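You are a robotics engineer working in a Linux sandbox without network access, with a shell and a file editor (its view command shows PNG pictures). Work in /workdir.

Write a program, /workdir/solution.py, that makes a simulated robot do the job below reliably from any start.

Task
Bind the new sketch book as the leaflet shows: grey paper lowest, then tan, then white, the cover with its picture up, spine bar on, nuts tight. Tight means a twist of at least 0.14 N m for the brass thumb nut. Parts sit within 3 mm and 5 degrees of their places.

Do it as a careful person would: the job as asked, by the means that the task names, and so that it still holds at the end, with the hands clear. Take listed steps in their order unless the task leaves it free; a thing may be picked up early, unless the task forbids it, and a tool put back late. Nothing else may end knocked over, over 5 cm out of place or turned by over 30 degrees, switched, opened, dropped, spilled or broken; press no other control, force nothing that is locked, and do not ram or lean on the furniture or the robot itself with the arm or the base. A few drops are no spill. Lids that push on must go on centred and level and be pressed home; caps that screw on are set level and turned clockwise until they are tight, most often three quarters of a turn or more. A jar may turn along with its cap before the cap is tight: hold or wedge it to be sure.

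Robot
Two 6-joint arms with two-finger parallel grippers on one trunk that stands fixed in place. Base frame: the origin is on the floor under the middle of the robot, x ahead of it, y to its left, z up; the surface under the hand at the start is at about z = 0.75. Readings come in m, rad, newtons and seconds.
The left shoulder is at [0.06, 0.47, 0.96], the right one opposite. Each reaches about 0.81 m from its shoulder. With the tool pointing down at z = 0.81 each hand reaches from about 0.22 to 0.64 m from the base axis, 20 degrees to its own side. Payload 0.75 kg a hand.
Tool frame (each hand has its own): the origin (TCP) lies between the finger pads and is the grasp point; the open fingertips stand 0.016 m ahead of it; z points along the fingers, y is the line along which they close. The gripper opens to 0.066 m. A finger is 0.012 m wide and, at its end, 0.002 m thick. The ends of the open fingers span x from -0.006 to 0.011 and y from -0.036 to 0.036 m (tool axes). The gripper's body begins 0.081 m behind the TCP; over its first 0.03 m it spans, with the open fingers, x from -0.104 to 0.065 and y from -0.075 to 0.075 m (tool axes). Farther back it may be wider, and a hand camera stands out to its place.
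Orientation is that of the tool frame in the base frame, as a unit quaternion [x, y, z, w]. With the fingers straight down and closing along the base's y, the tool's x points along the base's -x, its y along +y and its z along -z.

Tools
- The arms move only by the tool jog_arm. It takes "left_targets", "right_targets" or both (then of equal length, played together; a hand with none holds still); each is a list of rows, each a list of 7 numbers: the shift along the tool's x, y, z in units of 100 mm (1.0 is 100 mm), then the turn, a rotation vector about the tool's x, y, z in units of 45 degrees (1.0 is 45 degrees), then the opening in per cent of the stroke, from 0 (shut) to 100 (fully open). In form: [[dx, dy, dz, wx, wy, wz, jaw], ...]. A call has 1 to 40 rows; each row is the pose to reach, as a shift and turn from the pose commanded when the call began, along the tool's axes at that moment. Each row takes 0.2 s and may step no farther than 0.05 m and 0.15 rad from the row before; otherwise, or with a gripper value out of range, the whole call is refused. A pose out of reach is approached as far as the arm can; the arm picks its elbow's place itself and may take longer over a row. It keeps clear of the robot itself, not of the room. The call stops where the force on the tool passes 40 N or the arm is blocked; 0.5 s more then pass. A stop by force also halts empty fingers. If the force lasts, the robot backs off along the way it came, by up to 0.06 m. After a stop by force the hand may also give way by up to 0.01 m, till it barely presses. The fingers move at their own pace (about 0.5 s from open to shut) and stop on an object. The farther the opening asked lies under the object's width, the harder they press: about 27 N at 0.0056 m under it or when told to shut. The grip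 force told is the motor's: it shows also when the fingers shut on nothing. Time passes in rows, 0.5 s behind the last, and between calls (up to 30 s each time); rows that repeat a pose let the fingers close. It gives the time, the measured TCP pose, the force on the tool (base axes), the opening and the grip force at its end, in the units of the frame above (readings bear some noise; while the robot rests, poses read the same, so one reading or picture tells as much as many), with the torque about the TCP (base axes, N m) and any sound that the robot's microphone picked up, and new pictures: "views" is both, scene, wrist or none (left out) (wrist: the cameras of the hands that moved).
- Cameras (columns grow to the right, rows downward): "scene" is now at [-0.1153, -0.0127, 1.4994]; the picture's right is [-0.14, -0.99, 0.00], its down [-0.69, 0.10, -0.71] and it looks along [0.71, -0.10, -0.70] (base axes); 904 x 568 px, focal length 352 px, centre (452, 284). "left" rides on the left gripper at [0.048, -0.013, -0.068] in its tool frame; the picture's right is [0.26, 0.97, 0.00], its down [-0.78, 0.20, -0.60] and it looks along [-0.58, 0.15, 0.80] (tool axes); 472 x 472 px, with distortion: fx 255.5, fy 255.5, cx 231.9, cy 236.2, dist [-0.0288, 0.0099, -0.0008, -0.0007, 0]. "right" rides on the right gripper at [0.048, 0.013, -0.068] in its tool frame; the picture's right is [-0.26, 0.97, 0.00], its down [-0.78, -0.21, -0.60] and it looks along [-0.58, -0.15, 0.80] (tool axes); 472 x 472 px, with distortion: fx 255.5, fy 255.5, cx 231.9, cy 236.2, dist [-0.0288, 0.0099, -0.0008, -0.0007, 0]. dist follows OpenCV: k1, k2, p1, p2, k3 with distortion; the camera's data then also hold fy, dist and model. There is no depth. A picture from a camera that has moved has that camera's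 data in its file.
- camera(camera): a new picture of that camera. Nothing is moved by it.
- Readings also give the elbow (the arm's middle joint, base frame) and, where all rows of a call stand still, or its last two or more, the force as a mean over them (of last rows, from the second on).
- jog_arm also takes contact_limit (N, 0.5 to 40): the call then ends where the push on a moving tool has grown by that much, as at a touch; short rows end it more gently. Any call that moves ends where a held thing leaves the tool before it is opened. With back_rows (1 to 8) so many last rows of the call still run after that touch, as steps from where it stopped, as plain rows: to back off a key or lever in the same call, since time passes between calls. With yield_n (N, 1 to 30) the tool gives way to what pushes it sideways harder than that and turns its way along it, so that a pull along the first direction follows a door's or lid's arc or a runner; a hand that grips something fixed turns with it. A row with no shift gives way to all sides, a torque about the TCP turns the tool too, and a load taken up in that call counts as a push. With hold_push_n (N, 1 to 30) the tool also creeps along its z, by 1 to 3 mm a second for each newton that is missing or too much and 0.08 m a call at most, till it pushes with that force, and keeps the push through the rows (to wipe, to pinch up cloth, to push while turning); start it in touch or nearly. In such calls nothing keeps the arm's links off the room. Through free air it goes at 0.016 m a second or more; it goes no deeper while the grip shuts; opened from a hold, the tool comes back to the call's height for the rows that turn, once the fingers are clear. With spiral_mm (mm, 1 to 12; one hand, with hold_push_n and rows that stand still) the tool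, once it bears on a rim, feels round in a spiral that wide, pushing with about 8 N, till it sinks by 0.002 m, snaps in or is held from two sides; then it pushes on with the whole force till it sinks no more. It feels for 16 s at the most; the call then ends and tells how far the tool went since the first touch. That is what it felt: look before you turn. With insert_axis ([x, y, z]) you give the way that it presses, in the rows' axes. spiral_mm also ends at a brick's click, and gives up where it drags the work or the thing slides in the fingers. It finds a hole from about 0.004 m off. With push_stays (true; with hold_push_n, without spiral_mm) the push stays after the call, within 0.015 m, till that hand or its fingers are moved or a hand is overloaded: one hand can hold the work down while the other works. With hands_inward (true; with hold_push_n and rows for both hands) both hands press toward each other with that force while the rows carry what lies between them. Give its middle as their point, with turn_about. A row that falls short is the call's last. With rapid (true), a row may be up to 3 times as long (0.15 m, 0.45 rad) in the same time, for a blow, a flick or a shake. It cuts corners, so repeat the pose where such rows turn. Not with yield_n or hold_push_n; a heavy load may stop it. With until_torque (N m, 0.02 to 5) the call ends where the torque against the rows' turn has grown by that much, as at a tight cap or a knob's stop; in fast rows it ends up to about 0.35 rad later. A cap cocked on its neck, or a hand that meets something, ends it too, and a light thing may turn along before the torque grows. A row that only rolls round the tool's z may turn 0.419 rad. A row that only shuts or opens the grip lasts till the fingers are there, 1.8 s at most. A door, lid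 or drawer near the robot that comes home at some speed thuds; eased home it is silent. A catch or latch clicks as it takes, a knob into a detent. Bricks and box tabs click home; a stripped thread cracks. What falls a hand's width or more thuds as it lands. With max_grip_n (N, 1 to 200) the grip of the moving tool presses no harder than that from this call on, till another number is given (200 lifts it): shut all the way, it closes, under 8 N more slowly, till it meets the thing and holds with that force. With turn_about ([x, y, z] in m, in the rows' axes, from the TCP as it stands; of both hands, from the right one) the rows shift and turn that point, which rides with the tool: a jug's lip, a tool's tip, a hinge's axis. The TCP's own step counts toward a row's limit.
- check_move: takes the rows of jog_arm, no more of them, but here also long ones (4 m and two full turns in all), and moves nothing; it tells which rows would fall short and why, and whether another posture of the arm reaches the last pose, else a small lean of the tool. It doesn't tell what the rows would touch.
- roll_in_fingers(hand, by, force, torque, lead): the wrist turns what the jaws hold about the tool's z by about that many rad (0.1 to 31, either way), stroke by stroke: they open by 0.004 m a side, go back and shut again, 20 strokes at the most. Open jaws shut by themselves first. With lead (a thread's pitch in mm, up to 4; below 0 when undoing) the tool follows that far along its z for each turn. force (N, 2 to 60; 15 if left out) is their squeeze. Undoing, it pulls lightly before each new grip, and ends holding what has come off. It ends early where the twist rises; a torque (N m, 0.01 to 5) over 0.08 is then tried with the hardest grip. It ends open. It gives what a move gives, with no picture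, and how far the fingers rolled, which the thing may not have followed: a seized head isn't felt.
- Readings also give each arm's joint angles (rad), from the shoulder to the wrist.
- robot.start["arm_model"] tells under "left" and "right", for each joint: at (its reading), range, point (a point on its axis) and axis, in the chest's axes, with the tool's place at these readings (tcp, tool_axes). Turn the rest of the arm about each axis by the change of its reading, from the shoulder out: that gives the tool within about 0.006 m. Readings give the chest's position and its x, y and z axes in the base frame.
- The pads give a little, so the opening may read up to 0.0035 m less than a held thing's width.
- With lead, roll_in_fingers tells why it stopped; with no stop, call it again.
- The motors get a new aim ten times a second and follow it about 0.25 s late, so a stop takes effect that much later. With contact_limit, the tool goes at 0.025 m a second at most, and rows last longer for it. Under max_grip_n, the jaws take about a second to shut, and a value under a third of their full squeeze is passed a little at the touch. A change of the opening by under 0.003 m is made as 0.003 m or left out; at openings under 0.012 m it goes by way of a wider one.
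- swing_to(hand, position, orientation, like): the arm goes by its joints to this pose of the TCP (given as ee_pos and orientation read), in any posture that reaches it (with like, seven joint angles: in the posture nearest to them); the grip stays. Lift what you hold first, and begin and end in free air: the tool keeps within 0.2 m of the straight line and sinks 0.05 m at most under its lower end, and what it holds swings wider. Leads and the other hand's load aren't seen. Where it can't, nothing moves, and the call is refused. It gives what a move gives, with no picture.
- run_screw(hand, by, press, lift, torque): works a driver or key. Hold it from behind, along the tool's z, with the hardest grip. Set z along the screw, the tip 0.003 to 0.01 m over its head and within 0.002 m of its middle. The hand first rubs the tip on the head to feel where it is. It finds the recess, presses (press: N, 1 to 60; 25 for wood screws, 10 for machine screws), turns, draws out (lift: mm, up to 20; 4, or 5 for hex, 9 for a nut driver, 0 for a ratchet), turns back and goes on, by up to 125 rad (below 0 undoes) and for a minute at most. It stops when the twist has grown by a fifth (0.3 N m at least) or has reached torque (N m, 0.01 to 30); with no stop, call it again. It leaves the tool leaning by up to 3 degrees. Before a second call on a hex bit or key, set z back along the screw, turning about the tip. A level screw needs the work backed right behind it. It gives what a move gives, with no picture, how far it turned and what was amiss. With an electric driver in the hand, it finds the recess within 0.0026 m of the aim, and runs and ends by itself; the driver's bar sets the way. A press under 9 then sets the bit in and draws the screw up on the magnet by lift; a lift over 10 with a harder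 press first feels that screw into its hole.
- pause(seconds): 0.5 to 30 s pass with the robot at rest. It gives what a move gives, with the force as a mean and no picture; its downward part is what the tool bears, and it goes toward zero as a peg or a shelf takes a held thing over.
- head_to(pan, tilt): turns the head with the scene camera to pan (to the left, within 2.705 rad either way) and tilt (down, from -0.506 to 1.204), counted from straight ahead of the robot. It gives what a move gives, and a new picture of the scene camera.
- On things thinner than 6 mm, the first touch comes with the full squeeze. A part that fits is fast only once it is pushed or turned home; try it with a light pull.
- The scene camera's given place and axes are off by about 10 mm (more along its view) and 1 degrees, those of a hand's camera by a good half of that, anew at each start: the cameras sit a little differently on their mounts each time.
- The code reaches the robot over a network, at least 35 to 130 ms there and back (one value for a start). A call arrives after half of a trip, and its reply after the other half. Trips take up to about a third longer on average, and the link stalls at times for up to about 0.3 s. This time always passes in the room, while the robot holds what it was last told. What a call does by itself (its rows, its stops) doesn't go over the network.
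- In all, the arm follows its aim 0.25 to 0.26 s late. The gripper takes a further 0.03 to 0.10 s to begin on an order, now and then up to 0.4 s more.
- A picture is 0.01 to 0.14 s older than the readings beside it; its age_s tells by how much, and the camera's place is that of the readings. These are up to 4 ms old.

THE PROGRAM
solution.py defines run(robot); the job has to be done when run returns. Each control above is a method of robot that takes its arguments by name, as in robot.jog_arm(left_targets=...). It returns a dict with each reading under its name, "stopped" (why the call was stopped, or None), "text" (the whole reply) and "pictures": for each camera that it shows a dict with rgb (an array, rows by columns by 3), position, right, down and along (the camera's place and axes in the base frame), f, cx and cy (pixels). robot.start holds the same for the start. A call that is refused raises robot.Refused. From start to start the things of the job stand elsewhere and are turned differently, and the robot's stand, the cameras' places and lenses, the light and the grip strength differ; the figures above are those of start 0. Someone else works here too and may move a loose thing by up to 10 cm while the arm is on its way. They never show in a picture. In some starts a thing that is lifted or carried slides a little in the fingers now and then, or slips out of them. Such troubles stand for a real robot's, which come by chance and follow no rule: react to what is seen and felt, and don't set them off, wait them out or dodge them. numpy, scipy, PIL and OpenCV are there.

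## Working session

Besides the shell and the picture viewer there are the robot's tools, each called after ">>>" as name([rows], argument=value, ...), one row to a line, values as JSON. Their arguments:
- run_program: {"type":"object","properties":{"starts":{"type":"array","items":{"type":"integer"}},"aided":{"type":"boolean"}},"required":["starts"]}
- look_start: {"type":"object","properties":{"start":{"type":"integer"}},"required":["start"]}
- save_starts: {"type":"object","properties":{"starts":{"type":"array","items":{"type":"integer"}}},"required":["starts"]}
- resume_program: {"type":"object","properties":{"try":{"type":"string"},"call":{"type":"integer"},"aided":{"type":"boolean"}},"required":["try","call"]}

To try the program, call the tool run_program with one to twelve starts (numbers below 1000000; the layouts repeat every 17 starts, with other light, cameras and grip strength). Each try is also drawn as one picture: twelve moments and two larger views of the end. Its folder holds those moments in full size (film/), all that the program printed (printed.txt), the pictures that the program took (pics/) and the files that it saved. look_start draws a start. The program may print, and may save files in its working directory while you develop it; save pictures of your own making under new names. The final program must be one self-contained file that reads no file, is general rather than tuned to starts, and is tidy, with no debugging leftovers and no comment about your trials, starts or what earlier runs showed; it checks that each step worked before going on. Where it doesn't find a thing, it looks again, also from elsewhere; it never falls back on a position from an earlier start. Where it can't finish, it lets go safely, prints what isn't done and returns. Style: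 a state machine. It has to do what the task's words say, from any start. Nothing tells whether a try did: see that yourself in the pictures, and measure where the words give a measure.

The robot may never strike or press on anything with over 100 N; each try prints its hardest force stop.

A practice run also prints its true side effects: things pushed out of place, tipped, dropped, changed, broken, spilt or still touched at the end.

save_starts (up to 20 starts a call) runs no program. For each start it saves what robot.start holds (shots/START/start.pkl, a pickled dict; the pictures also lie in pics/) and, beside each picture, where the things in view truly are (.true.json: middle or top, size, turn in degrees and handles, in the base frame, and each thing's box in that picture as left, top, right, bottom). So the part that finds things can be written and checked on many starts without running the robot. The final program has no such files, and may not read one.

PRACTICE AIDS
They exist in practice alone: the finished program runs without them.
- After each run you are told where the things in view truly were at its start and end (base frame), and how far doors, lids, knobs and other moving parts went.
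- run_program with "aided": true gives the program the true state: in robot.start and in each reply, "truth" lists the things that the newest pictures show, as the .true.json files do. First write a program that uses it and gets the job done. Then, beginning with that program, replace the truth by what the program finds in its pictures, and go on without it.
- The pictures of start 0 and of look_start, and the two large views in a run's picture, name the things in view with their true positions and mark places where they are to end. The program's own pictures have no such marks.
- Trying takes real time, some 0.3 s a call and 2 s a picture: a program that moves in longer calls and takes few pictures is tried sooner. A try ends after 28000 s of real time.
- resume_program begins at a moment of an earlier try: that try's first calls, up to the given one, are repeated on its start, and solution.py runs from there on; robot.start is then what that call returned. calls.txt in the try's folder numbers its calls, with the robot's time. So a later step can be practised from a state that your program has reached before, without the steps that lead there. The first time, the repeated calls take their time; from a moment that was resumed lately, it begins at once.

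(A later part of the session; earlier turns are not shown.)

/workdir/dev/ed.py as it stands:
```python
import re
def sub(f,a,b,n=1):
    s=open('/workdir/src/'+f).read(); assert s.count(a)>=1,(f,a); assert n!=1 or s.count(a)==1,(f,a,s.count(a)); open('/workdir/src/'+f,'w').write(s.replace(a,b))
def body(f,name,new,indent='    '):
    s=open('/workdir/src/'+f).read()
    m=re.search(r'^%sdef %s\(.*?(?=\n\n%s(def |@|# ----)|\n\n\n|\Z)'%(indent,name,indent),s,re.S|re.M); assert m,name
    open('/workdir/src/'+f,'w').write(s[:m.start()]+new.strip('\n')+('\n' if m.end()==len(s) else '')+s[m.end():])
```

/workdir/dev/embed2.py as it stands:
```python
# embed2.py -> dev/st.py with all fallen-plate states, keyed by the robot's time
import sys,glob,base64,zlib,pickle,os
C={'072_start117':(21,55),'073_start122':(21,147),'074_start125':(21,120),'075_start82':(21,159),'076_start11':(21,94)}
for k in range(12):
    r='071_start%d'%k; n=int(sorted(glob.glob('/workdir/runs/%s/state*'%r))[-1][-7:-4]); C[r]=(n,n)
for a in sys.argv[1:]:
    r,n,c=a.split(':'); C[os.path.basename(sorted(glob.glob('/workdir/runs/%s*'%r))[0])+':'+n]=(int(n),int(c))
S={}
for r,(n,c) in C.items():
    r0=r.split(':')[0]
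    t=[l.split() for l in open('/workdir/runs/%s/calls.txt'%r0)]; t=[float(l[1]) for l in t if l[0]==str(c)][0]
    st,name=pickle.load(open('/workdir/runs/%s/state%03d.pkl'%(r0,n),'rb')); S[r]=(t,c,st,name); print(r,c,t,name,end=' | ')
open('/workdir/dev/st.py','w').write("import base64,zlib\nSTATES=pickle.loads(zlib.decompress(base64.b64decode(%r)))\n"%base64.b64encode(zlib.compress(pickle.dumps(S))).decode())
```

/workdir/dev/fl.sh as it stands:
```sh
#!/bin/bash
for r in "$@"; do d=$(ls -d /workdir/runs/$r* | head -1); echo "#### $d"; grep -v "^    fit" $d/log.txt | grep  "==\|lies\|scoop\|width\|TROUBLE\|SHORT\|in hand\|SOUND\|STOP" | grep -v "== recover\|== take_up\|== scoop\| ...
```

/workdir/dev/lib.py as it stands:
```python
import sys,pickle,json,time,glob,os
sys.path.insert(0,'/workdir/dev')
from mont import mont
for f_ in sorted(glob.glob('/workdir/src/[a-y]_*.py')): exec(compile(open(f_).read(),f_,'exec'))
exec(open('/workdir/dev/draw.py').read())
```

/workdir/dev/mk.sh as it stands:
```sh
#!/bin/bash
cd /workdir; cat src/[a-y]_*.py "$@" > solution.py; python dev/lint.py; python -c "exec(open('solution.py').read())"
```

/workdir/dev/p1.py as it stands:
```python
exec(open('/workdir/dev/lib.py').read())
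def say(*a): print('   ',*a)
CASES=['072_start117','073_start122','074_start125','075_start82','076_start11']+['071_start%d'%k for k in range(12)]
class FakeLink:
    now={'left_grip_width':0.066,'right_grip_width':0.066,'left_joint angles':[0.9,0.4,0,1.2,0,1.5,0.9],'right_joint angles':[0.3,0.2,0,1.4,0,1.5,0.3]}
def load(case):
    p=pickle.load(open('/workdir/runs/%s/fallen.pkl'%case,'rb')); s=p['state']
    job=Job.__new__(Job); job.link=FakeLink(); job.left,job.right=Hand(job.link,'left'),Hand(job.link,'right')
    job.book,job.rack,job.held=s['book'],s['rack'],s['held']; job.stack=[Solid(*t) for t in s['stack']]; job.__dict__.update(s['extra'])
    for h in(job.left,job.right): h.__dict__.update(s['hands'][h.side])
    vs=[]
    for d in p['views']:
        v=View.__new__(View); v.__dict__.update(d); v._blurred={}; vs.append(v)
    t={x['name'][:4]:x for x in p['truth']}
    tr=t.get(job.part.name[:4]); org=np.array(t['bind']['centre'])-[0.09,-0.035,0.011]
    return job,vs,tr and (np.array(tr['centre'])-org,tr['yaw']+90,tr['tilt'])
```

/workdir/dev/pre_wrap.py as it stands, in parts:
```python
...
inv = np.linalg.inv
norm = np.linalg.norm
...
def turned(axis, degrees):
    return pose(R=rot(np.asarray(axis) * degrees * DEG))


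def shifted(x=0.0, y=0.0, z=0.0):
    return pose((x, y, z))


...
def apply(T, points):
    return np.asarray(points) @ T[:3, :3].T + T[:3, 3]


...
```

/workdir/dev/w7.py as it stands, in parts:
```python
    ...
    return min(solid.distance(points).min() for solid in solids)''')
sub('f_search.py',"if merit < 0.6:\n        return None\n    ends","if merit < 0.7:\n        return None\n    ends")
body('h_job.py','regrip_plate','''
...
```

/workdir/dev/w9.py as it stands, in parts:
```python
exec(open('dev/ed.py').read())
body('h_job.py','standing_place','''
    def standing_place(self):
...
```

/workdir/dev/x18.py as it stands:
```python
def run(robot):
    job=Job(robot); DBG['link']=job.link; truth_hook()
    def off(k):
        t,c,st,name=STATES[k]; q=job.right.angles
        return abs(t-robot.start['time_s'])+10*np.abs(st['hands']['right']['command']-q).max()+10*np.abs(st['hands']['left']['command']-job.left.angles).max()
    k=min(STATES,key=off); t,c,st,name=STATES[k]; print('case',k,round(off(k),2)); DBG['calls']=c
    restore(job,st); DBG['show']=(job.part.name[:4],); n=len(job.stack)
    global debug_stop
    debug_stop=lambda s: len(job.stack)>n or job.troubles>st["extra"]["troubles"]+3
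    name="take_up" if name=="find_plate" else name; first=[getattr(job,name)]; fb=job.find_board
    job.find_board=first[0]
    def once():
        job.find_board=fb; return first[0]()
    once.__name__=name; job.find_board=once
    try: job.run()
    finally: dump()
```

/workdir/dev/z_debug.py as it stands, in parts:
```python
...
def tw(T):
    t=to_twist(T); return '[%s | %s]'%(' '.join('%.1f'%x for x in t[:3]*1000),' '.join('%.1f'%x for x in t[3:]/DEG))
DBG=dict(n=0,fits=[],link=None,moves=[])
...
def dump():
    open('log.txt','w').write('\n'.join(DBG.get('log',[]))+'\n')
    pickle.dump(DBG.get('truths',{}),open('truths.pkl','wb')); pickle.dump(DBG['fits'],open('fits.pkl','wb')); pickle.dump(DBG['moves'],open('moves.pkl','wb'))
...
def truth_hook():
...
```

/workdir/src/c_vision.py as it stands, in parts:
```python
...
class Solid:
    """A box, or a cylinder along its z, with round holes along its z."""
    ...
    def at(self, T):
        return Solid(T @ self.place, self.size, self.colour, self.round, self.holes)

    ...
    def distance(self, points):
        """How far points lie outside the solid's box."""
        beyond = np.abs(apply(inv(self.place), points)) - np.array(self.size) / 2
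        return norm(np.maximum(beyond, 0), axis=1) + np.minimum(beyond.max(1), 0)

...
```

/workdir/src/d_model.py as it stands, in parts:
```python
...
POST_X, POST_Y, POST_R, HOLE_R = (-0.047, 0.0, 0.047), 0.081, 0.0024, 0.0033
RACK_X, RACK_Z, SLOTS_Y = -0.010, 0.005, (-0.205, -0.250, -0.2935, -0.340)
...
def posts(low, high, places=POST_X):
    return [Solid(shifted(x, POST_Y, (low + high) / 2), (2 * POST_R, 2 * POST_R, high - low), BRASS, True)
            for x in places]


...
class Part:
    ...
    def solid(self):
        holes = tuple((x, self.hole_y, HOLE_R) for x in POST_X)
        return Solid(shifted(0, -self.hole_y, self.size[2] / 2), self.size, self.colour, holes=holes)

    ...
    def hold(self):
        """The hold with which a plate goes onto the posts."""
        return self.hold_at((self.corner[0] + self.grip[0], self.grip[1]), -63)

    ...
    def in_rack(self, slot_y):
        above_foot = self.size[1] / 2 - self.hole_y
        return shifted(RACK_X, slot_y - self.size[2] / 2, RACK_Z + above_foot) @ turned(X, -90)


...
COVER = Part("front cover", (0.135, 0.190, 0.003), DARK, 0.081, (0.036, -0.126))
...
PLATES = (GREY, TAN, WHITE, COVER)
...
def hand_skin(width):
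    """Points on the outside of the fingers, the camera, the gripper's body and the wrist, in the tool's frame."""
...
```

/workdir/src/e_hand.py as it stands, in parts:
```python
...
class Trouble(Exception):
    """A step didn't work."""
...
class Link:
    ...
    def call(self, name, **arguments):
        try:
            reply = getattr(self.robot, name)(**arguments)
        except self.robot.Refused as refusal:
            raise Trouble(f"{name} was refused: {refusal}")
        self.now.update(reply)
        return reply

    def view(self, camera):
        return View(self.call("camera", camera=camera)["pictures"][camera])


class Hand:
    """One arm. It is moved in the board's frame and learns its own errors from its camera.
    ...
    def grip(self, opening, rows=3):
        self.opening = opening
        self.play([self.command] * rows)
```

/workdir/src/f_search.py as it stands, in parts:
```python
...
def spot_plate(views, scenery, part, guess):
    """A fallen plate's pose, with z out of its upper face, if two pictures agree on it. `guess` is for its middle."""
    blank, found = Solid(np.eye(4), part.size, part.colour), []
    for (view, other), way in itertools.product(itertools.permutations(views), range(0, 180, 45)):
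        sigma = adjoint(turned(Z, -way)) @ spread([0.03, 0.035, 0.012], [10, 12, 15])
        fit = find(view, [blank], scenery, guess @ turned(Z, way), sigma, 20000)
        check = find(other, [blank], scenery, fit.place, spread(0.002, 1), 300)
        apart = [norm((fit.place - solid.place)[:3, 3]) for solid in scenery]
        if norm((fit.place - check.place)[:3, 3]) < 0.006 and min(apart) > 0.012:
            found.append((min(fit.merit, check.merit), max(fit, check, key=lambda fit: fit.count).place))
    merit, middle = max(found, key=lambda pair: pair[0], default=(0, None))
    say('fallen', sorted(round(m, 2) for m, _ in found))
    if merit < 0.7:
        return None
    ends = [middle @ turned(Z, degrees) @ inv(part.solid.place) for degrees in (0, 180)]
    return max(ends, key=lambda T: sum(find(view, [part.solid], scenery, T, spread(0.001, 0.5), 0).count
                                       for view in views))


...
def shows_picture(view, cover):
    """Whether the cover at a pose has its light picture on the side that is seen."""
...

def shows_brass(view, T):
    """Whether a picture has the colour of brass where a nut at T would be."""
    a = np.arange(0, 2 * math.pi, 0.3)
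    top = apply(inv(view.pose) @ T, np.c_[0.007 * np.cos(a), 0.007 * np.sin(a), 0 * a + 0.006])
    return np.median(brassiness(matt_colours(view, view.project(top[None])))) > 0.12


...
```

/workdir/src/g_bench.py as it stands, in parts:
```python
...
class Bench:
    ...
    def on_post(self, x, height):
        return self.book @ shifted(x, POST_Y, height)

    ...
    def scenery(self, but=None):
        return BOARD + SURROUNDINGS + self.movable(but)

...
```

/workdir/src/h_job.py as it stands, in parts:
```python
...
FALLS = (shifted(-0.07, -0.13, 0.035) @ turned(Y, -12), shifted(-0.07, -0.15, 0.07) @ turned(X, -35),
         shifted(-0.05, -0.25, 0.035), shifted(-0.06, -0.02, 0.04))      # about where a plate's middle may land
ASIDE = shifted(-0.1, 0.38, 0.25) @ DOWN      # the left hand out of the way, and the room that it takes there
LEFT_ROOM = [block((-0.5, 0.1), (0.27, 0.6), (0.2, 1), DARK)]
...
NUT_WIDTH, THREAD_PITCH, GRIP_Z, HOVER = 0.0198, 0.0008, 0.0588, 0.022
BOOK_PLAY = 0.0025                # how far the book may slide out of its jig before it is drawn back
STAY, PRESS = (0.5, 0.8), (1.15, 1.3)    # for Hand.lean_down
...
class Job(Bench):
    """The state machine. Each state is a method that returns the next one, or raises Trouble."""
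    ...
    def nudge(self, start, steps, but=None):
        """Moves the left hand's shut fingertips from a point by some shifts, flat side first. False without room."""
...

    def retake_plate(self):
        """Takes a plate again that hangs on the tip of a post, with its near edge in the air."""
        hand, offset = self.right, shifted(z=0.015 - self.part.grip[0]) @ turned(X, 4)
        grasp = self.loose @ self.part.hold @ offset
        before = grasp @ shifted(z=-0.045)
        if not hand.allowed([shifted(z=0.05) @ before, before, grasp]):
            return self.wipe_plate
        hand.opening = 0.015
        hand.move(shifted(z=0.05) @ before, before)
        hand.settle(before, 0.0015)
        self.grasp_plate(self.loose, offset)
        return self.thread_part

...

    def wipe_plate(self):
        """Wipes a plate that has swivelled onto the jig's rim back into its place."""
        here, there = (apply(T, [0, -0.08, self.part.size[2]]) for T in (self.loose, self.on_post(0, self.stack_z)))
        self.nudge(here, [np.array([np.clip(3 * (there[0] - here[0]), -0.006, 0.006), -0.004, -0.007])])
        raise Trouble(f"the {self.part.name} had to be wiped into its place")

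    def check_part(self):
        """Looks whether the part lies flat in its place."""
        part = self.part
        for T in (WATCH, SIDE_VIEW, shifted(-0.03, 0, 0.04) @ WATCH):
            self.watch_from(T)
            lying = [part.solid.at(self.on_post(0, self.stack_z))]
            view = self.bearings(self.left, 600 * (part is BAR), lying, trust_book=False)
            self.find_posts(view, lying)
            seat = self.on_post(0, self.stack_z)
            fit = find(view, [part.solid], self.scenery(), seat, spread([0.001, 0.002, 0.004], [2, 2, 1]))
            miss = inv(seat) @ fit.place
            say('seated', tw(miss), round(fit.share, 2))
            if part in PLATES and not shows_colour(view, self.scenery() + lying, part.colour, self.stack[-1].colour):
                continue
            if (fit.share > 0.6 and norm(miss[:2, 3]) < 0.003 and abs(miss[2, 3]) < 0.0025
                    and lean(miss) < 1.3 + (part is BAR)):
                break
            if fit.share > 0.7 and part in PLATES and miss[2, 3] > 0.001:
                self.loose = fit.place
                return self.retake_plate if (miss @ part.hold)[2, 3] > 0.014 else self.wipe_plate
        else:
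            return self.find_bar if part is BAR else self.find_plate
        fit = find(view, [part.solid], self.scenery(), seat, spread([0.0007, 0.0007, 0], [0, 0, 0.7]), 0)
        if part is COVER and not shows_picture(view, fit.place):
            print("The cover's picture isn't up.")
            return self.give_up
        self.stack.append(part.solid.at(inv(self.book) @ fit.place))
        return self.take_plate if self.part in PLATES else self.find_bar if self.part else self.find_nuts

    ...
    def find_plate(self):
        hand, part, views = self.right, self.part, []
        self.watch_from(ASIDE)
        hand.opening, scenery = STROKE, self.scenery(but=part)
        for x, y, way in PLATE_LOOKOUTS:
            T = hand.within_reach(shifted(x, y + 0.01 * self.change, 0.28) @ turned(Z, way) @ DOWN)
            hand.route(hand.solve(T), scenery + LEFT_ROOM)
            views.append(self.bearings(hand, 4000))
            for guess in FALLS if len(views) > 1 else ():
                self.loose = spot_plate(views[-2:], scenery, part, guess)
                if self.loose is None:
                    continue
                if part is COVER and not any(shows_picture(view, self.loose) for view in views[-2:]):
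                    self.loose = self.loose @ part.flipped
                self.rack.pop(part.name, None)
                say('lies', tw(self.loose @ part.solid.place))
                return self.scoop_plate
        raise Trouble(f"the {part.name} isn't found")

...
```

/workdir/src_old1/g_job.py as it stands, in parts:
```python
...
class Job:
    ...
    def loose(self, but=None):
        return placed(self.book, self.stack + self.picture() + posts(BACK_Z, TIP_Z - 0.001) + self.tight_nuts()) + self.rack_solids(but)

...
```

```bash
cd /workdir && N=14 dev/fl.sh 102; grep -h standing runs/102*/log.txt; cat runs/069_start127/printed.txt; grep -n "stopped\|force" runs/069_start127/calls.txt | head -5
```

```text
#### /workdir/runs/102_start7
[98 185s] == bring_plate
[100 185s] in hand [26.8 -6.1 -17.4 | -3.7 5.9 0.2] 0.31 [ -79.  -118.     3.4]
[100 185s] in hand [26.8 -6.1 -17.4 | -3.7 5.9 0.2] 0.31 [ -79.  -118.     3.4]
[100 185s] in hand [26.8 -6.1 -17.4 | -3.7 5.9 0.2] 0.31 [ -79.  -118.     3.4]
[100 185s] TROUBLE the grey paper isn't seen in the hand
[101 191s] == raise_plate
[104 200s] == bring_plate
[106 200s] in hand [-20.5 -3.7 -16.0 | -6.4 2.9 -1.9] 0.44 [ -26.7 -122.1    2.7]
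[106 200s] in hand [-20.5 -3.7 -16.0 | -6.4 2.9 -1.9] 0.44 [ -26.7 -122.1    2.7]
[106 200s] in hand [-19.5 -17.6 -2.4 | -0.5 0.4 23.6] 0.82 [-71.2 -84.7   2.9]
[106 200s] == regrip_plate
[114 221s] width 0.0043 24.8 [-2.5 -0.2 -0.8 | -0.1 -0.3 -0.6]
[115 223s] == raise_plate
[118 231s] == bring_plate
[110 216s] standing 0 0 [-1.9 0.4 0.9 | -0.2 -0.4 -0.8] [ 0.82  0.61  2.6   0.07 -1.58 -0.01] [-3.8, -2.9, 6.0]
retake_plate: the right arm was stopped: stopped in row 3 (right hand): the force on the tool passed its limit at 40 N (the readings are from after the stop); the commanded pose is now the measured one
take_plate: the tan paper isn't between the fingers
thread_part: the front cover has slid in the fingers, or the board has moved
tighten_nut: the nut on the post isn't between the fingers
The sketch book is bound.
```

```bash
cd /workdir && sed -n 44,75p runs/069_start127/calls.txt | tr '\n' ';'; ls runs/069_start127/pics | grep png | sed -n 14,34p | tr '\n' ' '; ls runs/069_start127/film | tr '\n' ' '
```

```text
44 65.7 s jog_arm;45 65.8 s camera;46 66.9 s jog_arm;47 67.0 s camera;48 68.1 s jog_arm;49 68.2 s camera;50 70.3 s jog_arm;51 72.3 s jog_arm;52 74.7 s jog_arm;53 74.8 s camera;54 75.4 s check_move;55 78.4 s jog_arm;56 79.3 s jog_arm;57 80.2 s jog_arm;58 81.0 s jog_arm;59 82.2 s jog_arm;60 83.8 s jog_arm;61 85.2 s jog_arm;62 85.3 s camera;63 89.7 s jog_arm;64 91.5 s jog_arm;65 91.7 s camera;66 94.1 s jog_arm;67 94.9 s jog_arm;68 95.8 s jog_arm;69 96.6 s jog_arm;70 98.0 s jog_arm;71 99.5 s jog_arm;72 100.9 s jog_arm;73 102.8 s jog_arm;74 104.7 s jog_arm;75 105.5 s jog_arm;026_right.png 034_right.png 043_left.png 044_left.png 048_left.png 050_left.png 052_left.png 054_left.png 057_left.png 059_left.png 064_left.png 075_left.png 079_right.png 092_right.png 101_left.png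 102_left.png 106_left.png 108_left.png 110_left.png 112_left.png 114_left.png 00_0s.png 01_29s.png 02_78s.png 03_115s.png 04_166s.png 05_234s.png 06_370s.png 07_508s.png 08_627s.png 09_738s.png 10_908s.png 11_1032s.png 
```

```bash
cd /workdir && python - <<'EOF'
import cv2,numpy as np
d='/workdir/runs/069_start127/'
ims=[cv2.imread(d+'pics/%s.png'%n) for n in ('059_left','064_left','075_left')]
f=cv2.imread(d+'film/02_78s.png'); print(f.shape)
h,w=f.shape[:2]; c=f[int(h*.2):int(h*.7),int(w*.33):int(w*.73)]; ims.append(cv2.resize(c,(600,472)))
cv2.imwrite('v/a.png',cv2.resize(np.hstack(ims),None,fx=0.8,fy=0.8))
EOF
```

```text
(400, 640, 3)
```

View /workdir/v/a.png

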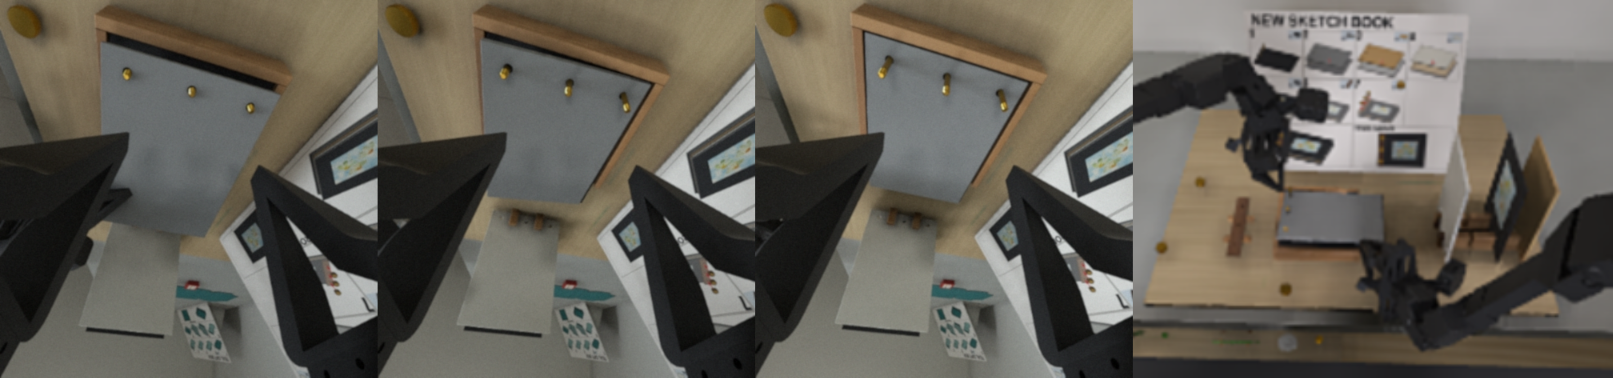

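```bash
cd /workdir && grep -l "== retake_plate" runs/*/log.txt | while read f; do n=$(grep "== retake_plate" $f | head -1 | sed 's/\[\([0-9]*\) .*/\1/'); echo "$f $n $(grep -A12 "== retake_plate" $f | grep "width\|TROUBLE\|== wipe" | head -1 | cut -c1-70)"; done > /tmp/rt.txt; cat > dev/p11.py <<'EOF'
exec(open('/workdir/dev/p1.py').read())
import os
for l in open('/tmp/rt.txt'):
    f,n=l.split()[:2]; p=os.path.dirname(f)+'/state%03d.pkl'%int(n)
    if not os.path.exists(p): continue
    s,name=pickle.load(open(p,'rb'))
    job=Job.__new__(Job); job.link=FakeLink(); job.left,job.right=Hand(job.link,'left'),Hand(job.link,'right')
    job.book,job.rack,job.held=s['book'],s['rack'],s['held']; job.stack=[Solid(*t) for t in s['stack']]; job.spots=[];job.heights={};job.post=None; job.__dict__.update(s['extra'])
    for h in(job.left,job.right): h.__dict__.update(s['hands'][h.side])
    if getattr(job,'loose',None) is None: continue
    part=job.part; G=job.loose@part.hold@shifted(z=0.015-part.grip[0])@turned(X,4)
    miss=inv(job.on_post(0,job.stack_z))@job.loose
    print(l.strip()[5:100],part.name,tw(miss),'h %.1f'%((miss@part.hold)[2,3]*1000),'room',[round(1000*min(o.distance(apply(G@shifted(z=z),hand_skin(0.015))).min() for o in job.scenery()),1) for z in (0,-0.02,-0.045)])
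EOF
OMP_NUM_THREADS=1 python dev/p11.py | sed 's/np.float64//g'
```

```text
033_start9/log.txt 120 [129 179s] width 0.0023 23.1 front cover [-0.4 -0.1 10.7 mm 0.3 9.1 -1.9 deg] h 16.9 room [(0.3), (6.9), (12.1)]
050_start51/log.txt 118 [127 184s] width 0.0022 22.3 front cover [0.4 -1.5 10.6 mm 0.4 9.2 1.9 deg] h 15.9 room [(-2.5), (4.4), (10.5)]
052_start57/log.txt 137 [146 211s] width 0.0021 33.0 front cover [0.1 -1.7 11.1 mm 0.6 8.6 2.3 deg] h 15.6 room [(-2.5), (3.4), (8.6)]
054_start57/log.txt 137 [144 208s] width 0.0022 33.2 [-1.0 4.7 1.3 | -1.0 -0.2 -0.1] front cover [0.2 -1.7 11.1 mm 0.6 8.6 2.3 deg] h 15.7 room [(-2.4), (3.4), (8.6)]
064_start101/log.txt 157 [164 189s] width 0.0025 29.9 [2.0 1.4 0.2 | -0.5 0.3 0.1] front cover [0.5 -1.7 10.6 mm 0.4 9.1 2.1 deg] h 15.8 room [(-2.3), (4.0), (10.1)]
064_start102/log.txt 117 [124 166s] width 0.0025 32.2 [0.1 2.5 0.4 | -0.4 -0.1 0.1] front cover [0.2 -1.6 10.9 mm 0.5 8.8 2.0 deg] h 15.8 room [(-2.2), (3.9), (9.3)]
064_start103/log.txt 134 [141 184s] width 0.0022 33.2 [2.0 3.4 0.9 | -0.6 0.4 0.1] front cover [0.4 -1.5 11.4 mm 0.9 8.4 2.1 deg] h 15.2 room [(-2.5), (2.3), (7.0)]
064_start93/log.txt 137 [144 176s] width 0.0026 31.2 [-0.2 1.6 1.0 | -0.2 -0.0 0.2] front cover [0.0 -1.1 10.9 mm 0.6 8.9 1.9 deg] h 15.5 room [(-2.5), (3.6), (8.9)]
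064_start95/log.txt 147 [154 188s] width 0.0026 33.0 [3.1 4.3 0.2 | -0.7 0.2 -0.1] front cover [0.4 -1.6 10.5 mm 0.5 9.3 2.0 deg] h 15.6 room [(-2.2), (4.2), (10.2)]
064_start96/log.txt 147 [155 202s] width 0.0025 23.6 [0.4 1.5 0.4 | -0.4 -0.0 0.2] front cover [0.4 -1.7 10.5 mm 0.4 9.3 2.0 deg] h 15.8 room [(-2.5), (4.4), (10.6)]
064_start97/log.txt 143 [150 185s] width 0.0025 33.1 [1.4 5.3 0.7 | -0.8 0.1 0.5] front cover [0.3 -1.8 9.8 mm 0.2 8.7 2.2 deg] h 15.2 room [(-2.3), (3.2), (9.0)]
064_start98/log.txt 131 [137 182s] width 0.0023 33.2 [2.2 2.6 0.7 | -0.5 0.4 0.2] front cover [0.4 -1.6 10.8 mm 0.7 8.9 2.1 deg] h 15.3 room [(-2.3), (3.2), (8.5)]
066_start105/log.txt 118 [126 170s] width 0.0022 33.0 [1.4 2.9 0.6 | -0.5 0.1 0.2] front cover [0.4 -1.5 10.9 mm 0.7 8.8 1.9 deg] h 15.4 room [(-2.3), (3.5), (8.5)]
066_start107/log.txt 120 [127 170s] width 0.0023 33.1 [2.1 2.9 1.1 | -0.5 0.4 -0.1] front cover [0.4 -1.5 10.7 mm 0.5 8.9 2.0 deg] h 15.5 room [(-2.4), (3.6), (9.2)]
066_start109/log.txt 141 [148 190s] width 0.0027 20.7 [0.4 2.5 0.9 | -0.4 0.2 -0.1] front cover [0.4 -1.6 11.2 mm 0.8 8.6 2.0 deg] h 15.3 room [(-2.4), (2.8), (7.6)]
066_start110/log.txt 127 [133 190s] width 0.0024 33.7 [0.4 2.3 0.4 | -0.5 -0.0 0.1] front cover [0.2 -1.6 10.4 mm 0.4 9.1 2.0 deg] h 15.6 room [(-2.2), (4.0), (9.9)]
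066_start111/log.txt 133 [139 176s] width 0.0024 29.1 [1.3 4.8 0.7 | -0.9 0.3 0.2] front cover [0.2 -1.8 10.3 mm 0.4 9.2 2.1 deg] h 15.6 room [(-2.2), (4.1), (10.1)]
066_start112/log.txt 141 [148 176s] width 0.0026 32.6 [3.1 5.4 0.3 | -0.8 0.4 0.2] front cover [0.4 -1.6 10.7 mm 0.5 9.0 2.1 deg] h 15.5 room [(-2.3), (3.7), (9.3)]
066_start113/log.txt 65 [74 90s] width 0.0 16.2 [-8.1 9.7 -20.4 | 0.1 -0.4 -0.5] grey paper [-0.4 -0.3 10.2 mm 0.2 8.4 -1.1 deg] h 19.7 room [(-5.8), (-5.8), (-4.3)]
066_start115/log.txt 132 [138 177s] width 0.0023 26.9 [0.9 0.7 0.8 | -0.2 0.2 0.0] front cover [0.3 -1.6 10.6 mm 0.7 8.6 2.0 deg] h 14.9 room [(-2.4), (2.7), (7.5)]
068_start113/log.txt 63 [64 77s] == wipe_plate grey paper [-0.4 -0.9 10.3 mm 0.2 8.4 -0.6 deg] h 19.7 room [(-5.8), (-5.8), (-4.4)]
```

```bash
cd /workdir && grep -v "^    fit" runs/068_start113/log.txt | grep "==\|seated\|TROUBLE" | head -20 | cut -c1-100; grep -h "== wipe_plate" -B3 runs/*/log.txt | grep seated | sed 's/.*seated//' | sort -k3 -n -r | head -8; grep -c "== retake_plate" runs/06[7-9]*/log.txt runs/07*/log.txt 2>/dev/null | grep -v ":0"
```

```text
[0 0s] == find_board
[6 9s] TROUBLE the board with the jig isn't found
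[6 9s] == recover
[6 9s] == find_board
[14 15s] == survey
[26 32s] == study_rack
[32 36s] == take_up
[32 36s] == take_plate
[40 54s] == lift_plate
[41 56s] == carry_plate
[42 60s] == bring_plate
[45 63s] == thread_part
[59 70s] == release_plate
[62 77s] == check_part
[63 77s] seated [-0.4 -0.9 10.3 | 0.2 8.4 -0.6] 0.97
[63 77s] == retake_plate
[64 77s] == wipe_plate
[71 88s] TROUBLE the grey paper had to be wiped into its place
[71 88s] == recover
[71 88s] == take_up
 [1.9 -1.3 18.5 | 6.1 -0.2 1.1] 0.91
 [0.6 -1.9 18.3 | 6.1 0.0 1.9] 0.92
 [0.5 -3.1 18.1 | 6.0 0.0 1.2] 0.92
 [-0.4 -0.9 10.3 | 0.2 8.4 -0.6] 0.97
 [-1.2 0.8 4.5 | 0.9 0.3 -0.1] 0.89
 [0.3 1.8 4.0 | 0.6 -0.0 0.0] 0.77
 [-0.7 0.1 3.4 | 0.1 2.3 -1.0] 0.99
 [-0.7 0.1 3.3 | 0.1 2.2 -1.2] 0.91
runs/068_start113/log.txt:1
```

```bash
cd /workdir && grep -v "^    fit" runs/068_start113/log.txt | grep "==\|seated\|TROUBLE" | sed -n 21,26p | cut -c1-100; python - <<'EOF'
exec(open('dev/ed.py').read())
sub('h_job.py','''                return self.retake_plate if (miss @ part.hold)[2, 3] > 0.014 else self.wipe_plate
''','''                return self.retake_cover if part is COVER and (miss @ part.hold)[2, 3] > 0.014 else self.wipe_plate
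''')
sub('h_job.py','''    def retake_plate(self):
        """Takes a plate again that hangs on the tip of a post, with its near edge in the air."""
        hand, offset = self.right, shifted(z=0.015 - self.part.grip[0]) @ turned(X, 4)
        grasp = self.loose @ self.part.hold @ offset
''','''    def retake_cover(self):
        """Takes the cover again where it hangs on the tip of a post, with its near edge in the air."""
        hand, offset = self.right, shifted(z=0.015 - COVER.grip[0]) @ turned(X, 4)
        grasp = self.loose @ COVER.hold @ offset
''')
sub('h_job.py','''"""Wipes a plate that has swivelled onto the jig's rim back into its place."""''','''"""Wipes a plate down into its place that has swivelled onto the jig's rim or sticks on the posts."""''')
EOF
cat > dev/x20.py <<'EOF'
def run(robot):
    job=Job(robot); DBG['link']=job.link; truth_hook()
    t=job.link.call('camera',camera='scene')['truth']; c={x['name'][:4]:np.array(x['centre']) for x in t}
    n=[norm((c.get(p.name[:4],c['back'])-c['back'])[:2])<0.01 for p in PLATES].index(False)
    for part in PLATES[:n]: job.stack.append(part.solid.at(shifted(0,POST_Y,job.stack_z)))
    job.rack={p.name:p.in_rack(SLOTS_Y[s]) for p,s in list(zip(PLATES,(1,3,0,2)))[n+1:]}
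    DBG['show']=(job.part.name[:4],); n=len(job.stack)
    global debug_stop
    debug_stop=lambda s: len(job.stack)>n or job.troubles>4
    try: job.run()
    finally: dump()
EOF
dev/mk.sh dev/z_debug.py dev/x20.py
```

```text
[71 88s] == check_part
[74 94s] seated [-0.9 -0.7 0.5 | 0.0 0.1 -0.6] 0.96
[74 94s] == take_plate
[80 103s] == lift_plate
[81 105s] == carry_plate
[82 109s] == bring_plate
```

>>> resume_program(try="058_start83", call=162, aided=true)

```text
start 83: the program ran to its end; ended at 418 s after 129 calls; force stops 0; side effects: none; picture: runs/103_start83/film.png
truly, at the start (base frame, m): back cover with posts middle [0.425, -0.095, 0.804], turned -90.0 degrees; grey paper block middle [0.415, -0.345, 0.86], turned 161.0 degrees; tan paper block middle [0.415, -0.435, 0.86], turned 139.0 degrees; white paper block middle [0.415, -0.3, 0.86], turned 147.0 degrees; front cover with daisies middle [0.415, -0.388, 0.863], turned 90.0 degrees; spine bar middle [0.415, 0.08, 0.776], turned -90.0 degrees; brass thumb nut middle [0.399, 0.193, 0.769], turned -132.0 degrees; brass thumb nut middle [0.548, 0.192, 0.769], turned -8.0 degrees; brass thumb nut middle [0.271, 0.026, 0.769], turned 164.0 degrees; binding drawing board middle [0.515, -0.13, 0.773], turned -90.0 degrees; leaflet middle [0.672, -0.13, 0.895], turned -90.0 degrees
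truly, at the end (base frame, m): back cover with posts middle [0.426, -0.091, 0.807], turned -90.0 degrees; grey paper block middle [0.425, -0.087, 0.795], turned -90.0 degrees; tan paper block middle [0.427, -0.088, 0.8], turned -90.0 degrees; front cover with daisies middle [0.424, -0.09, 0.809], turned -90.0 degrees; spine bar middle [0.415, 0.08, 0.776], turned -90.0 degrees; brass thumb nut middle [0.399, 0.193, 0.769], turned -132.0 degrees; brass thumb nut middle [0.548, 0.192, 0.769], turned -8.0 degrees; brass thumb nut middle [0.271, 0.026, 0.769], turned 164.0 degrees; binding drawing board middle [0.515, -0.13, 0.773], turned -90.0 degrees; leaflet middle [0.672, -0.13, 0.895], turned -90.0 degrees
wipe_plate: the front cover had to be wiped into its place
wipe_plate: the front cover had to be wiped into its place
wipe_plate: the front cover had to be wiped into its place
wipe_plate: the front cover had to be wiped into its place
wipe_plate: the front cover had to be wiped into its place
```

>>> resume_program(try="052_start63", call=119, aided=true)

```text
start 63: the program ran to its end; ended at 627 s after 118 calls; force stops 0; side effects: none; picture: runs/104_start63/film.png
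truly, at the start (base frame, m): back cover with posts middle [0.475, 0.055, 0.804], turned -90.0 degrees; grey paper block middle [0.465, -0.195, 0.86], turned 162.0 degrees; tan paper block middle [0.465, -0.285, 0.86], turned 140.0 degrees; white paper block middle [0.465, -0.15, 0.86], turned 148.0 degrees; front cover with daisies middle [0.465, -0.238, 0.863], turned 90.0 degrees; spine bar middle [0.465, 0.23, 0.776], turned -90.0 degrees; brass thumb nut middle [0.528, 0.352, 0.769], turned -152.0 degrees; brass thumb nut middle [0.308, 0.177, 0.769], turned -160.0 degrees; brass thumb nut middle [0.512, 0.278, 0.769], turned 89.0 degrees; daisy card set middle [0.59, -0.657, 0.759], turned -93.0 degrees; red paint tin middle [0.69, -0.657, 0.76], turned -87.0 degrees; binding drawing board middle [0.565, 0.02, 0.773], turned -90.0 degrees; leaflet middle [0.722, 0.02, 0.895], turned -90.0 degrees
truly, at the end (base frame, m): back cover with posts middle [0.475, 0.055, 0.804], turned -90.0 degrees; grey paper block middle [0.474, 0.056, 0.792], turned -90.0 degrees; tan paper block middle [0.474, 0.056, 0.797], turned -91.0 degrees; white paper block middle [0.472, 0.057, 0.802], turned -91.0 degrees; front cover with daisies middle [0.446, -0.079, 0.857], turned 160.0 degrees; spine bar middle [0.465, 0.23, 0.776], turned -90.0 degrees; brass thumb nut middle [0.528, 0.352, 0.769], turned -152.0 degrees; brass thumb nut middle [0.308, 0.177, 0.769], turned -160.0 degrees; brass thumb nut middle [0.512, 0.278, 0.769], turned 89.0 degrees; binding drawing board middle [0.565, 0.02, 0.773], turned -90.0 degrees; leaflet middle [0.722, 0.02, 0.895], turned -90.0 degrees
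find_plate: the front cover isn't found
find_plate: the front cover isn't found
find_plate: the front cover isn't found
find_plate: the front cover isn't found
find_plate: the front cover isn't found
```

```bash
cd /workdir && N=18 dev/fl.sh 103 104
```

```text
#### /workdir/runs/103_start83
[1 228s] == find_board
[9 241s] == survey
[30 269s] == find_plate
[35 277s] lies [-55.8 -81.7 34.6 | -174.0 -27.3 -1.1]
[35 277s] scoop 36 [  -8. -169.] -30 pitch 25 [ 1.3  1.   1.2 -1.   1.6  0.8]
[43 292s] width 0.0093
[44 296s] width 0.002
[44 296s] == raise_plate
[46 307s] == bring_plate
[48 307s] in hand [-3.4 4.4 0.3 | -0.4 0.4 1.4] 0.8 [  -9.3 -173.3   -0.2]
[48 307s] == regrip_plate
[57 329s] width 0.002 32.9 [1.2 -0.8 0.3 | -0.4 -0.0 -0.0]
[58 331s] == raise_plate
[60 337s] == bring_plate
[62 337s] in hand [-0.1 2.8 2.7 | 0.3 -0.2 0.1] 0.73 [ -32.  -127.5   -1.2]
[63 341s] == thread_part
[76 347s] == release_plate
[80 354s] == wipe_plate
#### /workdir/runs/104_start63
[1 176s] == find_board
[9 189s] == survey
[29 216s] == find_plate
[40 275s] TROUBLE the front cover isn't found
[48 300s] == find_plate
[59 363s] TROUBLE the front cover isn't found
[67 386s] == find_plate
[78 450s] TROUBLE the front cover isn't found
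[87 477s] == find_plate
[98 540s] TROUBLE the front cover isn't found
[107 566s] == find_plate
[118 627s] TROUBLE the front cover isn't found
```

```bash
cd /workdir && grep -v "^    fit" runs/103_start83/log.txt | sed -n '/== bring_plate/,$p' | grep "book\|posts\|seated\|==\|holes\|truth" | sed -n 6,48p | cut -c1-120; python - <<'EOF'
import cv2,numpy as np,glob,pickle
ims=[]
for r,k in (('103_start83',-1),('104_start63',-2)):
    fs=sorted(glob.glob('/workdir/runs/%s/v*.pkl'%r)); ims.append(pickle.load(open(fs[k],'rb'))['rgb'][...,::-1])
    f=cv2.imread(sorted(glob.glob('/workdir/runs/%s/film/*.png'%r))[-1]); h,w=f.shape[:2]; ims.append(cv2.resize(f[int(h*.2):int(h*.7),int(w*.36):int(w*.7)],(472,472)))
cv2.imwrite('v/a.png',cv2.resize(np.hstack(ims),None,fx=0.8,fy=0.8))
EOF
```

```text
[58 331s] == raise_plate
[60 337s] == bring_plate
[61 337s]      truth fron[0.425, -0.144, 0.927] y-90.0 t40
[61 337s] book [2.3 -3.0 -0.0 | 0.0 0.0 0.1] 0.45
[62 337s]      truth fron[0.425, -0.144, 0.927] y-90.0 t40
[63 341s] == thread_part
[66 341s]      truth fron[0.429, -0.118, 0.871] y-90.0 t15
[66 341s] holes [[2.0, -31.5, 25.2], [2.0, -32.1, 24.7], [2.0, -32.7, 24.2]] aim 5.0 aside [0. 0. 0.] [-1.9, -3.8, 3.8]
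[68 343s]      truth fron[0.427, -0.089, 0.846] y-90.0 t11
[68 343s] holes [[0.1, 0.2, 7.4], [0.1, 0.0, 6.7], [0.1, -0.2, 6.0]] aim 4.0 aside [0. 0. 0.] [-0.7, -4.1, 3.6]
[70 344s]      truth fron[0.427, -0.088, 0.843] y-89.0 t11
[70 344s] holes [[-0.8, 0.9, 4.6], [-0.8, 1.0, 3.6], [-0.8, 1.2, 2.6]] aim 2.4 aside [0. 0. 0.] [-2.1, -2.0, 3.0]
[72 345s]      truth fron[0.428, -0.088, 0.84] y-89.0 t11
[72 345s] holes [[-0.3, 0.9, 0.9], [-0.3, 1.0, -0.1], [-0.3, 1.1, -1.1]] aim -0.4 aside [0. 0. 0.] [-3.7, -3.7, 4.7]
[74 346s]      truth fron[0.428, -0.088, 0.836] y-89.0 t11
[74 346s] holes [[-0.2, 1.2, -3.2], [-0.2, 1.2, -4.3], [-0.2, 1.1, -5.4]] aim -4.1 aside [0. 0. 0.] [-2.6, -4.2, 4.2]
[76 347s]      truth fron[0.427, -0.088, 0.833] y-89.0 t11
[76 347s] holes [[-1.0, 1.5, -6.5], [-1.0, 1.7, -7.3], [-1.1, 1.9, -8.1]] aim -8.0 aside [0. 0. 0.] [-2.7, -2.2, 5.3]
[76 347s] == release_plate
[79 354s] == check_part
[80 354s]      truth fron[0.426, -0.09, 0.809] y-90.0 t3
[80 354s] posts [1.0 -1.3 0.0 | 0.0 0.0 0.1] 0.48
[80 354s] seated [-0.2 -0.6 6.4 | 3.2 0.1 -0.2] 0.88
[80 354s] == wipe_plate
[83 359s]      truth fron[0.426, -0.09, 0.809] y-90.0 t3
[87 364s] == recover
[87 364s] == take_up
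[87 364s] == check_part
[90 368s]      truth fron[0.425, -0.089, 0.809] y-90.0 t3
[90 368s] posts [1.2 -0.5 0.0 | 0.0 0.0 0.2] 0.54
[90 368s] seated [-0.5 0.9 6.7 | 3.2 0.1 -0.5] 0.9
[90 368s] == wipe_plate
[93 372s]      truth fron[0.425, -0.089, 0.809] y-90.0 t3
[99 378s] == recover
[99 378s] == take_up
[99 378s] == check_part
[102 381s]      truth fron[0.426, -0.089, 0.809] y-90.0 t3
[102 381s] posts [1.1 4.1 0.0 | 0.0 0.0 0.2] 0.56
[102 381s] seated [0.3 1.0 6.9 | 3.0 -0.1 -0.3] 0.92
[102 381s] == wipe_plate
[105 387s]      truth fron[0.426, -0.089, 0.809] y-90.0 t3
[109 391s] == recover
[109 391s] == take_up
```

View /workdir/v/a.png

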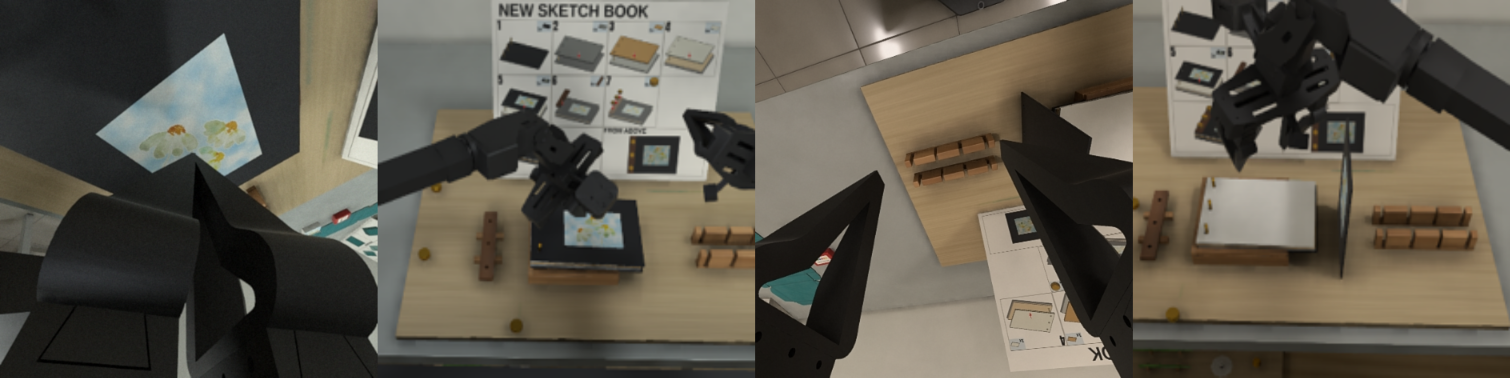

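```bash
cd /workdir && python - <<'EOF'
import pickle
t=pickle.load(open('runs/103_start83/truths.pkl','rb')); last=None
for k in sorted(t):
    r=[(x['name'][:4],x['centre'],x['tilt']) for x in t[k] if x['name'][:4] in('back',)]
    if r!=last: print(k,r,[(x['centre'],x['tilt']) for x in t[k] if x['name'][:4]=='fron'])
    last=r
EOF
grep -l "seated \[.* 18\.[0-9] | 6" runs/*/log.txt; grep "seated \[.* 18\.[0-9] | 6" -h -A30 $(grep -l "seated \[.* 18\.[0-9] | 6" runs/*/log.txt | head -1) | grep "seated\|truth\|==" | cut -c1-140 | head -12; grep "\[3[5-9] \|\[4[0-4] " runs/103_start83/log.txt | cut -c1-150
```

```text
1 [('back', [0.426, -0.088, 0.807], 3)] [([0.369, -0.169, 0.805], 177)]
26 [('back', [0.426, -0.089, 0.807], 3)] [([0.427, -0.088, 0.833], 11)]
29 [('back', [0.426, -0.09, 0.807], 3)] [([0.425, -0.089, 0.809], 3)]
33 [('back', [0.426, -0.091, 0.807], 3)] [([0.426, -0.09, 0.809], 3)]
runs/066_start113/log.txt
runs/066_start114/log.txt
[210 233s] seated [1.9 -1.3 18.5 | 6.1 -0.2 1.1] 0.91
[210 233s] == wipe_plate
[219 244s] == recover
[221 247s] == take_up
[221 247s] == check_part
[223 249s] seated [-0.1 -0.6 0.5 | 0.1 -0.1 -1.3] 0.94
[223 249s] == find_bar
[226 257s] == take_bar
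[234 266s] == carry_bar
[35 277s]      truth fron[0.369, -0.169, 0.805] y108.0 t177
[35 277s] fallen [np.float64(0.38), np.float64(0.39), np.float64(0.42), np.float64(0.58), np.float64(0.58), np.float64(0.97), np.float64(0.97), np.flo
[35 277s] picture 33.82468 34.230865
[35 277s] picture 30.88943 30.917103
[35 277s] lies [-55.8 -81.7 34.6 | -174.0 -27.3 -1.1]
[35 277s] == scoop_plate
[35 277s] scoop 36 [  -8. -169.] -30 pitch 25 [ 1.3  1.   1.2 -1.   1.6  0.8]
[35 277s] route [ 0.7 -0.2  1.8 -0.   1.6 -0.2] [ 1.   0.3  1.5 -0.5  1.7  0.2] [ 1.4  0.8  1.2 -1.   1.8  0.6] room 31 scatter 0.00
[39 287s]      truth fron[0.369, -0.169, 0.805] y108.0 t177
[41 289s]      truth fron[0.369, -0.169, 0.805] y108.0 t177
[43 292s] width 0.0093
[44 296s] width 0.002
[44 296s] == raise_plate
[44 296s] route [ 1.3  0.7  1.2 -1.   1.8  0.5] [ 1.2  0.1  0.9 -0.1  1.3  0.1] [ 0.5 -0.1  2.2  1.4  0.4 -0.5] room 40 scatter 0.61
```

```bash
cd /workdir && python - <<'EOF'
exec(open('dev/ed.py').read())
body('h_job.py','wipe_plate','''
    def wipe_plate(self):
        """Wipes a plate down into its place that has swivelled onto the jig's rim or sticks on the posts.

        Where the whole book lies on the jig's end wall, a longer wipe draws it off.
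        """
        here, there = (apply(T, [0, -0.08, self.part.size[2]]) for T in (self.loose, self.on_post(0, self.stack_z)))
        length = 0.016 if abs(self.loose[2, 1] - SLOPE_ON_WALL) < 0.02 else 0.004
        self.nudge(here, [np.array([np.clip(3 * (there[0] - here[0]), -0.006, 0.006), -length, -0.007])])
        raise Trouble(f"the {self.part.name} had to be wiped into its place")
''')
sub('h_job.py','''BOOK_PLAY = 0.0025 ''','''SLOPE_ON_WALL = 0.05              # of a book whose spine lies on the jig's end wall
BOOK_PLAY = 0.0025 ''')
sub('h_job.py','''                if part is COVER and not any(shows_picture(view, self.loose) for view in views[-2:]):
                    self.loose = self.loose @ part.flipped
''','''                if part is COVER:
                    self.loose = picture_side(views[-2:], self.loose)
''')
sub('h_job.py','''         shifted(-0.05, -0.25, 0.035), shifted(-0.06, -0.02, 0.04))      # about where a plate's middle may land
''','''         shifted(-0.05, -0.25, 0.035), shifted(-0.06, -0.02, 0.04),
         *(shifted(-0.02, y, 0.095) @ turned(X, -90) for y in (-0.13, -0.165)))      # about where a plate's middle lands
''')
sub('f_search.py','''def shows_brass(''','''def picture_side(views, cover):
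    """The cover's pose, turned over where the pictures show that it lies the other way round."""
    facing = [cover if (inv(cover) @ view.pose)[2, 3] > 0 else cover @ COVER.flipped for view in views]
    return next((T for view, T in zip(views, facing) if shows_picture(view, T)), facing[-1] @ COVER.flipped)


def shows_brass(''')
sub('f_search.py','''"""A fallen plate's pose, with z out of its upper face, if two pictures agree on it. `guess` is for its middle."""''','''"""A fallen plate's pose, but for which face is which, if two pictures agree on it. `guess` is for its middle."""''')
EOF
ls runs/103_start83 runs/104_start63 | grep "state0[2-8]" | tr '\n' ' '; python dev/embed2.py 103:80:242 104:29:148 | tr '|' '\n' | tail -3; sed -i 's/name="take_up" if name=="find_plate" else name; //' dev/x18.py;  dev/mk.sh dev/z_debug.py dev/st.py dev/x18.py
```

```text
state021.pkl state030.pkl state035.pkl state044.pkl state046.pkl state048.pkl state058.pkl state060.pkl state063.pkl state076.pkl state079.pkl state080.pkl state087.pkl state021.pkl state029.pkl state040.pkl state048.pkl state059.pkl state067.pkl state078.pkl state087.pkl  103_start83:80 242 354.1 wipe_plate 
 104_start63:29 148 216.5 find_plate 
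 
```

>>> resume_program(try="103_start83", call=242, aided=true)

```text
start 83: the program ran to its end; ended at 467 s after 82 calls; force stops 0; side effects: none; picture: runs/105_start83/film.png
truly, at the start (base frame, m): back cover with posts middle [0.425, -0.095, 0.804], turned -90.0 degrees; grey paper block middle [0.415, -0.345, 0.86], turned 161.0 degrees; tan paper block middle [0.415, -0.435, 0.86], turned 139.0 degrees; white paper block middle [0.415, -0.3, 0.86], turned 147.0 degrees; front cover with daisies middle [0.415, -0.388, 0.863], turned 90.0 degrees; spine bar middle [0.415, 0.08, 0.776], turned -90.0 degrees; brass thumb nut middle [0.399, 0.193, 0.769], turned -132.0 degrees; brass thumb nut middle [0.548, 0.192, 0.769], turned -8.0 degrees; brass thumb nut middle [0.271, 0.026, 0.769], turned 164.0 degrees; binding drawing board middle [0.515, -0.13, 0.773], turned -90.0 degrees; leaflet middle [0.672, -0.13, 0.895], turned -90.0 degrees
truly, at the end (base frame, m): back cover with posts middle [0.426, -0.096, 0.804], turned -90.0 degrees; grey paper block middle [0.425, -0.093, 0.792], turned -90.0 degrees; tan paper block middle [0.426, -0.093, 0.797], turned -90.0 degrees; white paper block middle [0.425, -0.093, 0.802], turned -90.0 degrees; front cover with daisies middle [0.425, -0.097, 0.806], turned -90.0 degrees; spine bar middle [0.415, 0.08, 0.776], turned -90.0 degrees; brass thumb nut middle [0.399, 0.193, 0.769], turned -132.0 degrees; brass thumb nut middle [0.548, 0.192, 0.769], turned -8.0 degrees; brass thumb nut middle [0.271, 0.026, 0.769], turned 164.0 degrees; binding drawing board middle [0.515, -0.13, 0.773], turned -90.0 degrees; leaflet middle [0.672, -0.13, 0.895], turned -90.0 degrees
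case 103_start83:80 0.78
wipe_plate: the front cover had to be wiped into its place
```

>>> resume_program(try="104_start63", call=148, aided=true)

```text
start 63: the program ran to its end; ended at 315 s after 59 calls; force stops 0; side effects: none; picture: runs/106_start63/film.png
truly, at the start (base frame, m): back cover with posts middle [0.475, 0.055, 0.804], turned -90.0 degrees; grey paper block middle [0.465, -0.195, 0.86], turned 162.0 degrees; tan paper block middle [0.465, -0.285, 0.86], turned 140.0 degrees; white paper block middle [0.465, -0.15, 0.86], turned 148.0 degrees; front cover with daisies middle [0.465, -0.238, 0.863], turned 90.0 degrees; spine bar middle [0.465, 0.23, 0.776], turned -90.0 degrees; brass thumb nut middle [0.528, 0.352, 0.769], turned -152.0 degrees; brass thumb nut middle [0.308, 0.177, 0.769], turned -160.0 degrees; brass thumb nut middle [0.512, 0.278, 0.769], turned 89.0 degrees; daisy card set middle [0.59, -0.657, 0.759], turned -93.0 degrees; red paint tin middle [0.69, -0.657, 0.76], turned -87.0 degrees; binding drawing board middle [0.565, 0.02, 0.773], turned -90.0 degrees; leaflet middle [0.722, 0.02, 0.895], turned -90.0 degrees
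truly, at the end (base frame, m): back cover with posts middle [0.475, 0.054, 0.804], turned -91.0 degrees; grey paper block middle [0.475, 0.055, 0.792], turned -90.0 degrees; tan paper block middle [0.474, 0.055, 0.797], turned -91.0 degrees; white paper block middle [0.473, 0.056, 0.802], turned -91.0 degrees; front cover with daisies middle [0.474, 0.053, 0.806], turned -91.0 degrees; spine bar middle [0.465, 0.23, 0.776], turned -90.0 degrees; brass thumb nut middle [0.528, 0.352, 0.769], turned -152.0 degrees; brass thumb nut middle [0.308, 0.177, 0.769], turned -160.0 degrees; brass thumb nut middle [0.512, 0.278, 0.769], turned 89.0 degrees; binding drawing board middle [0.565, 0.02, 0.773], turned -90.0 degrees; leaflet middle [0.722, 0.02, 0.895], turned -90.0 degrees
case 104_start63:29 1.25
```

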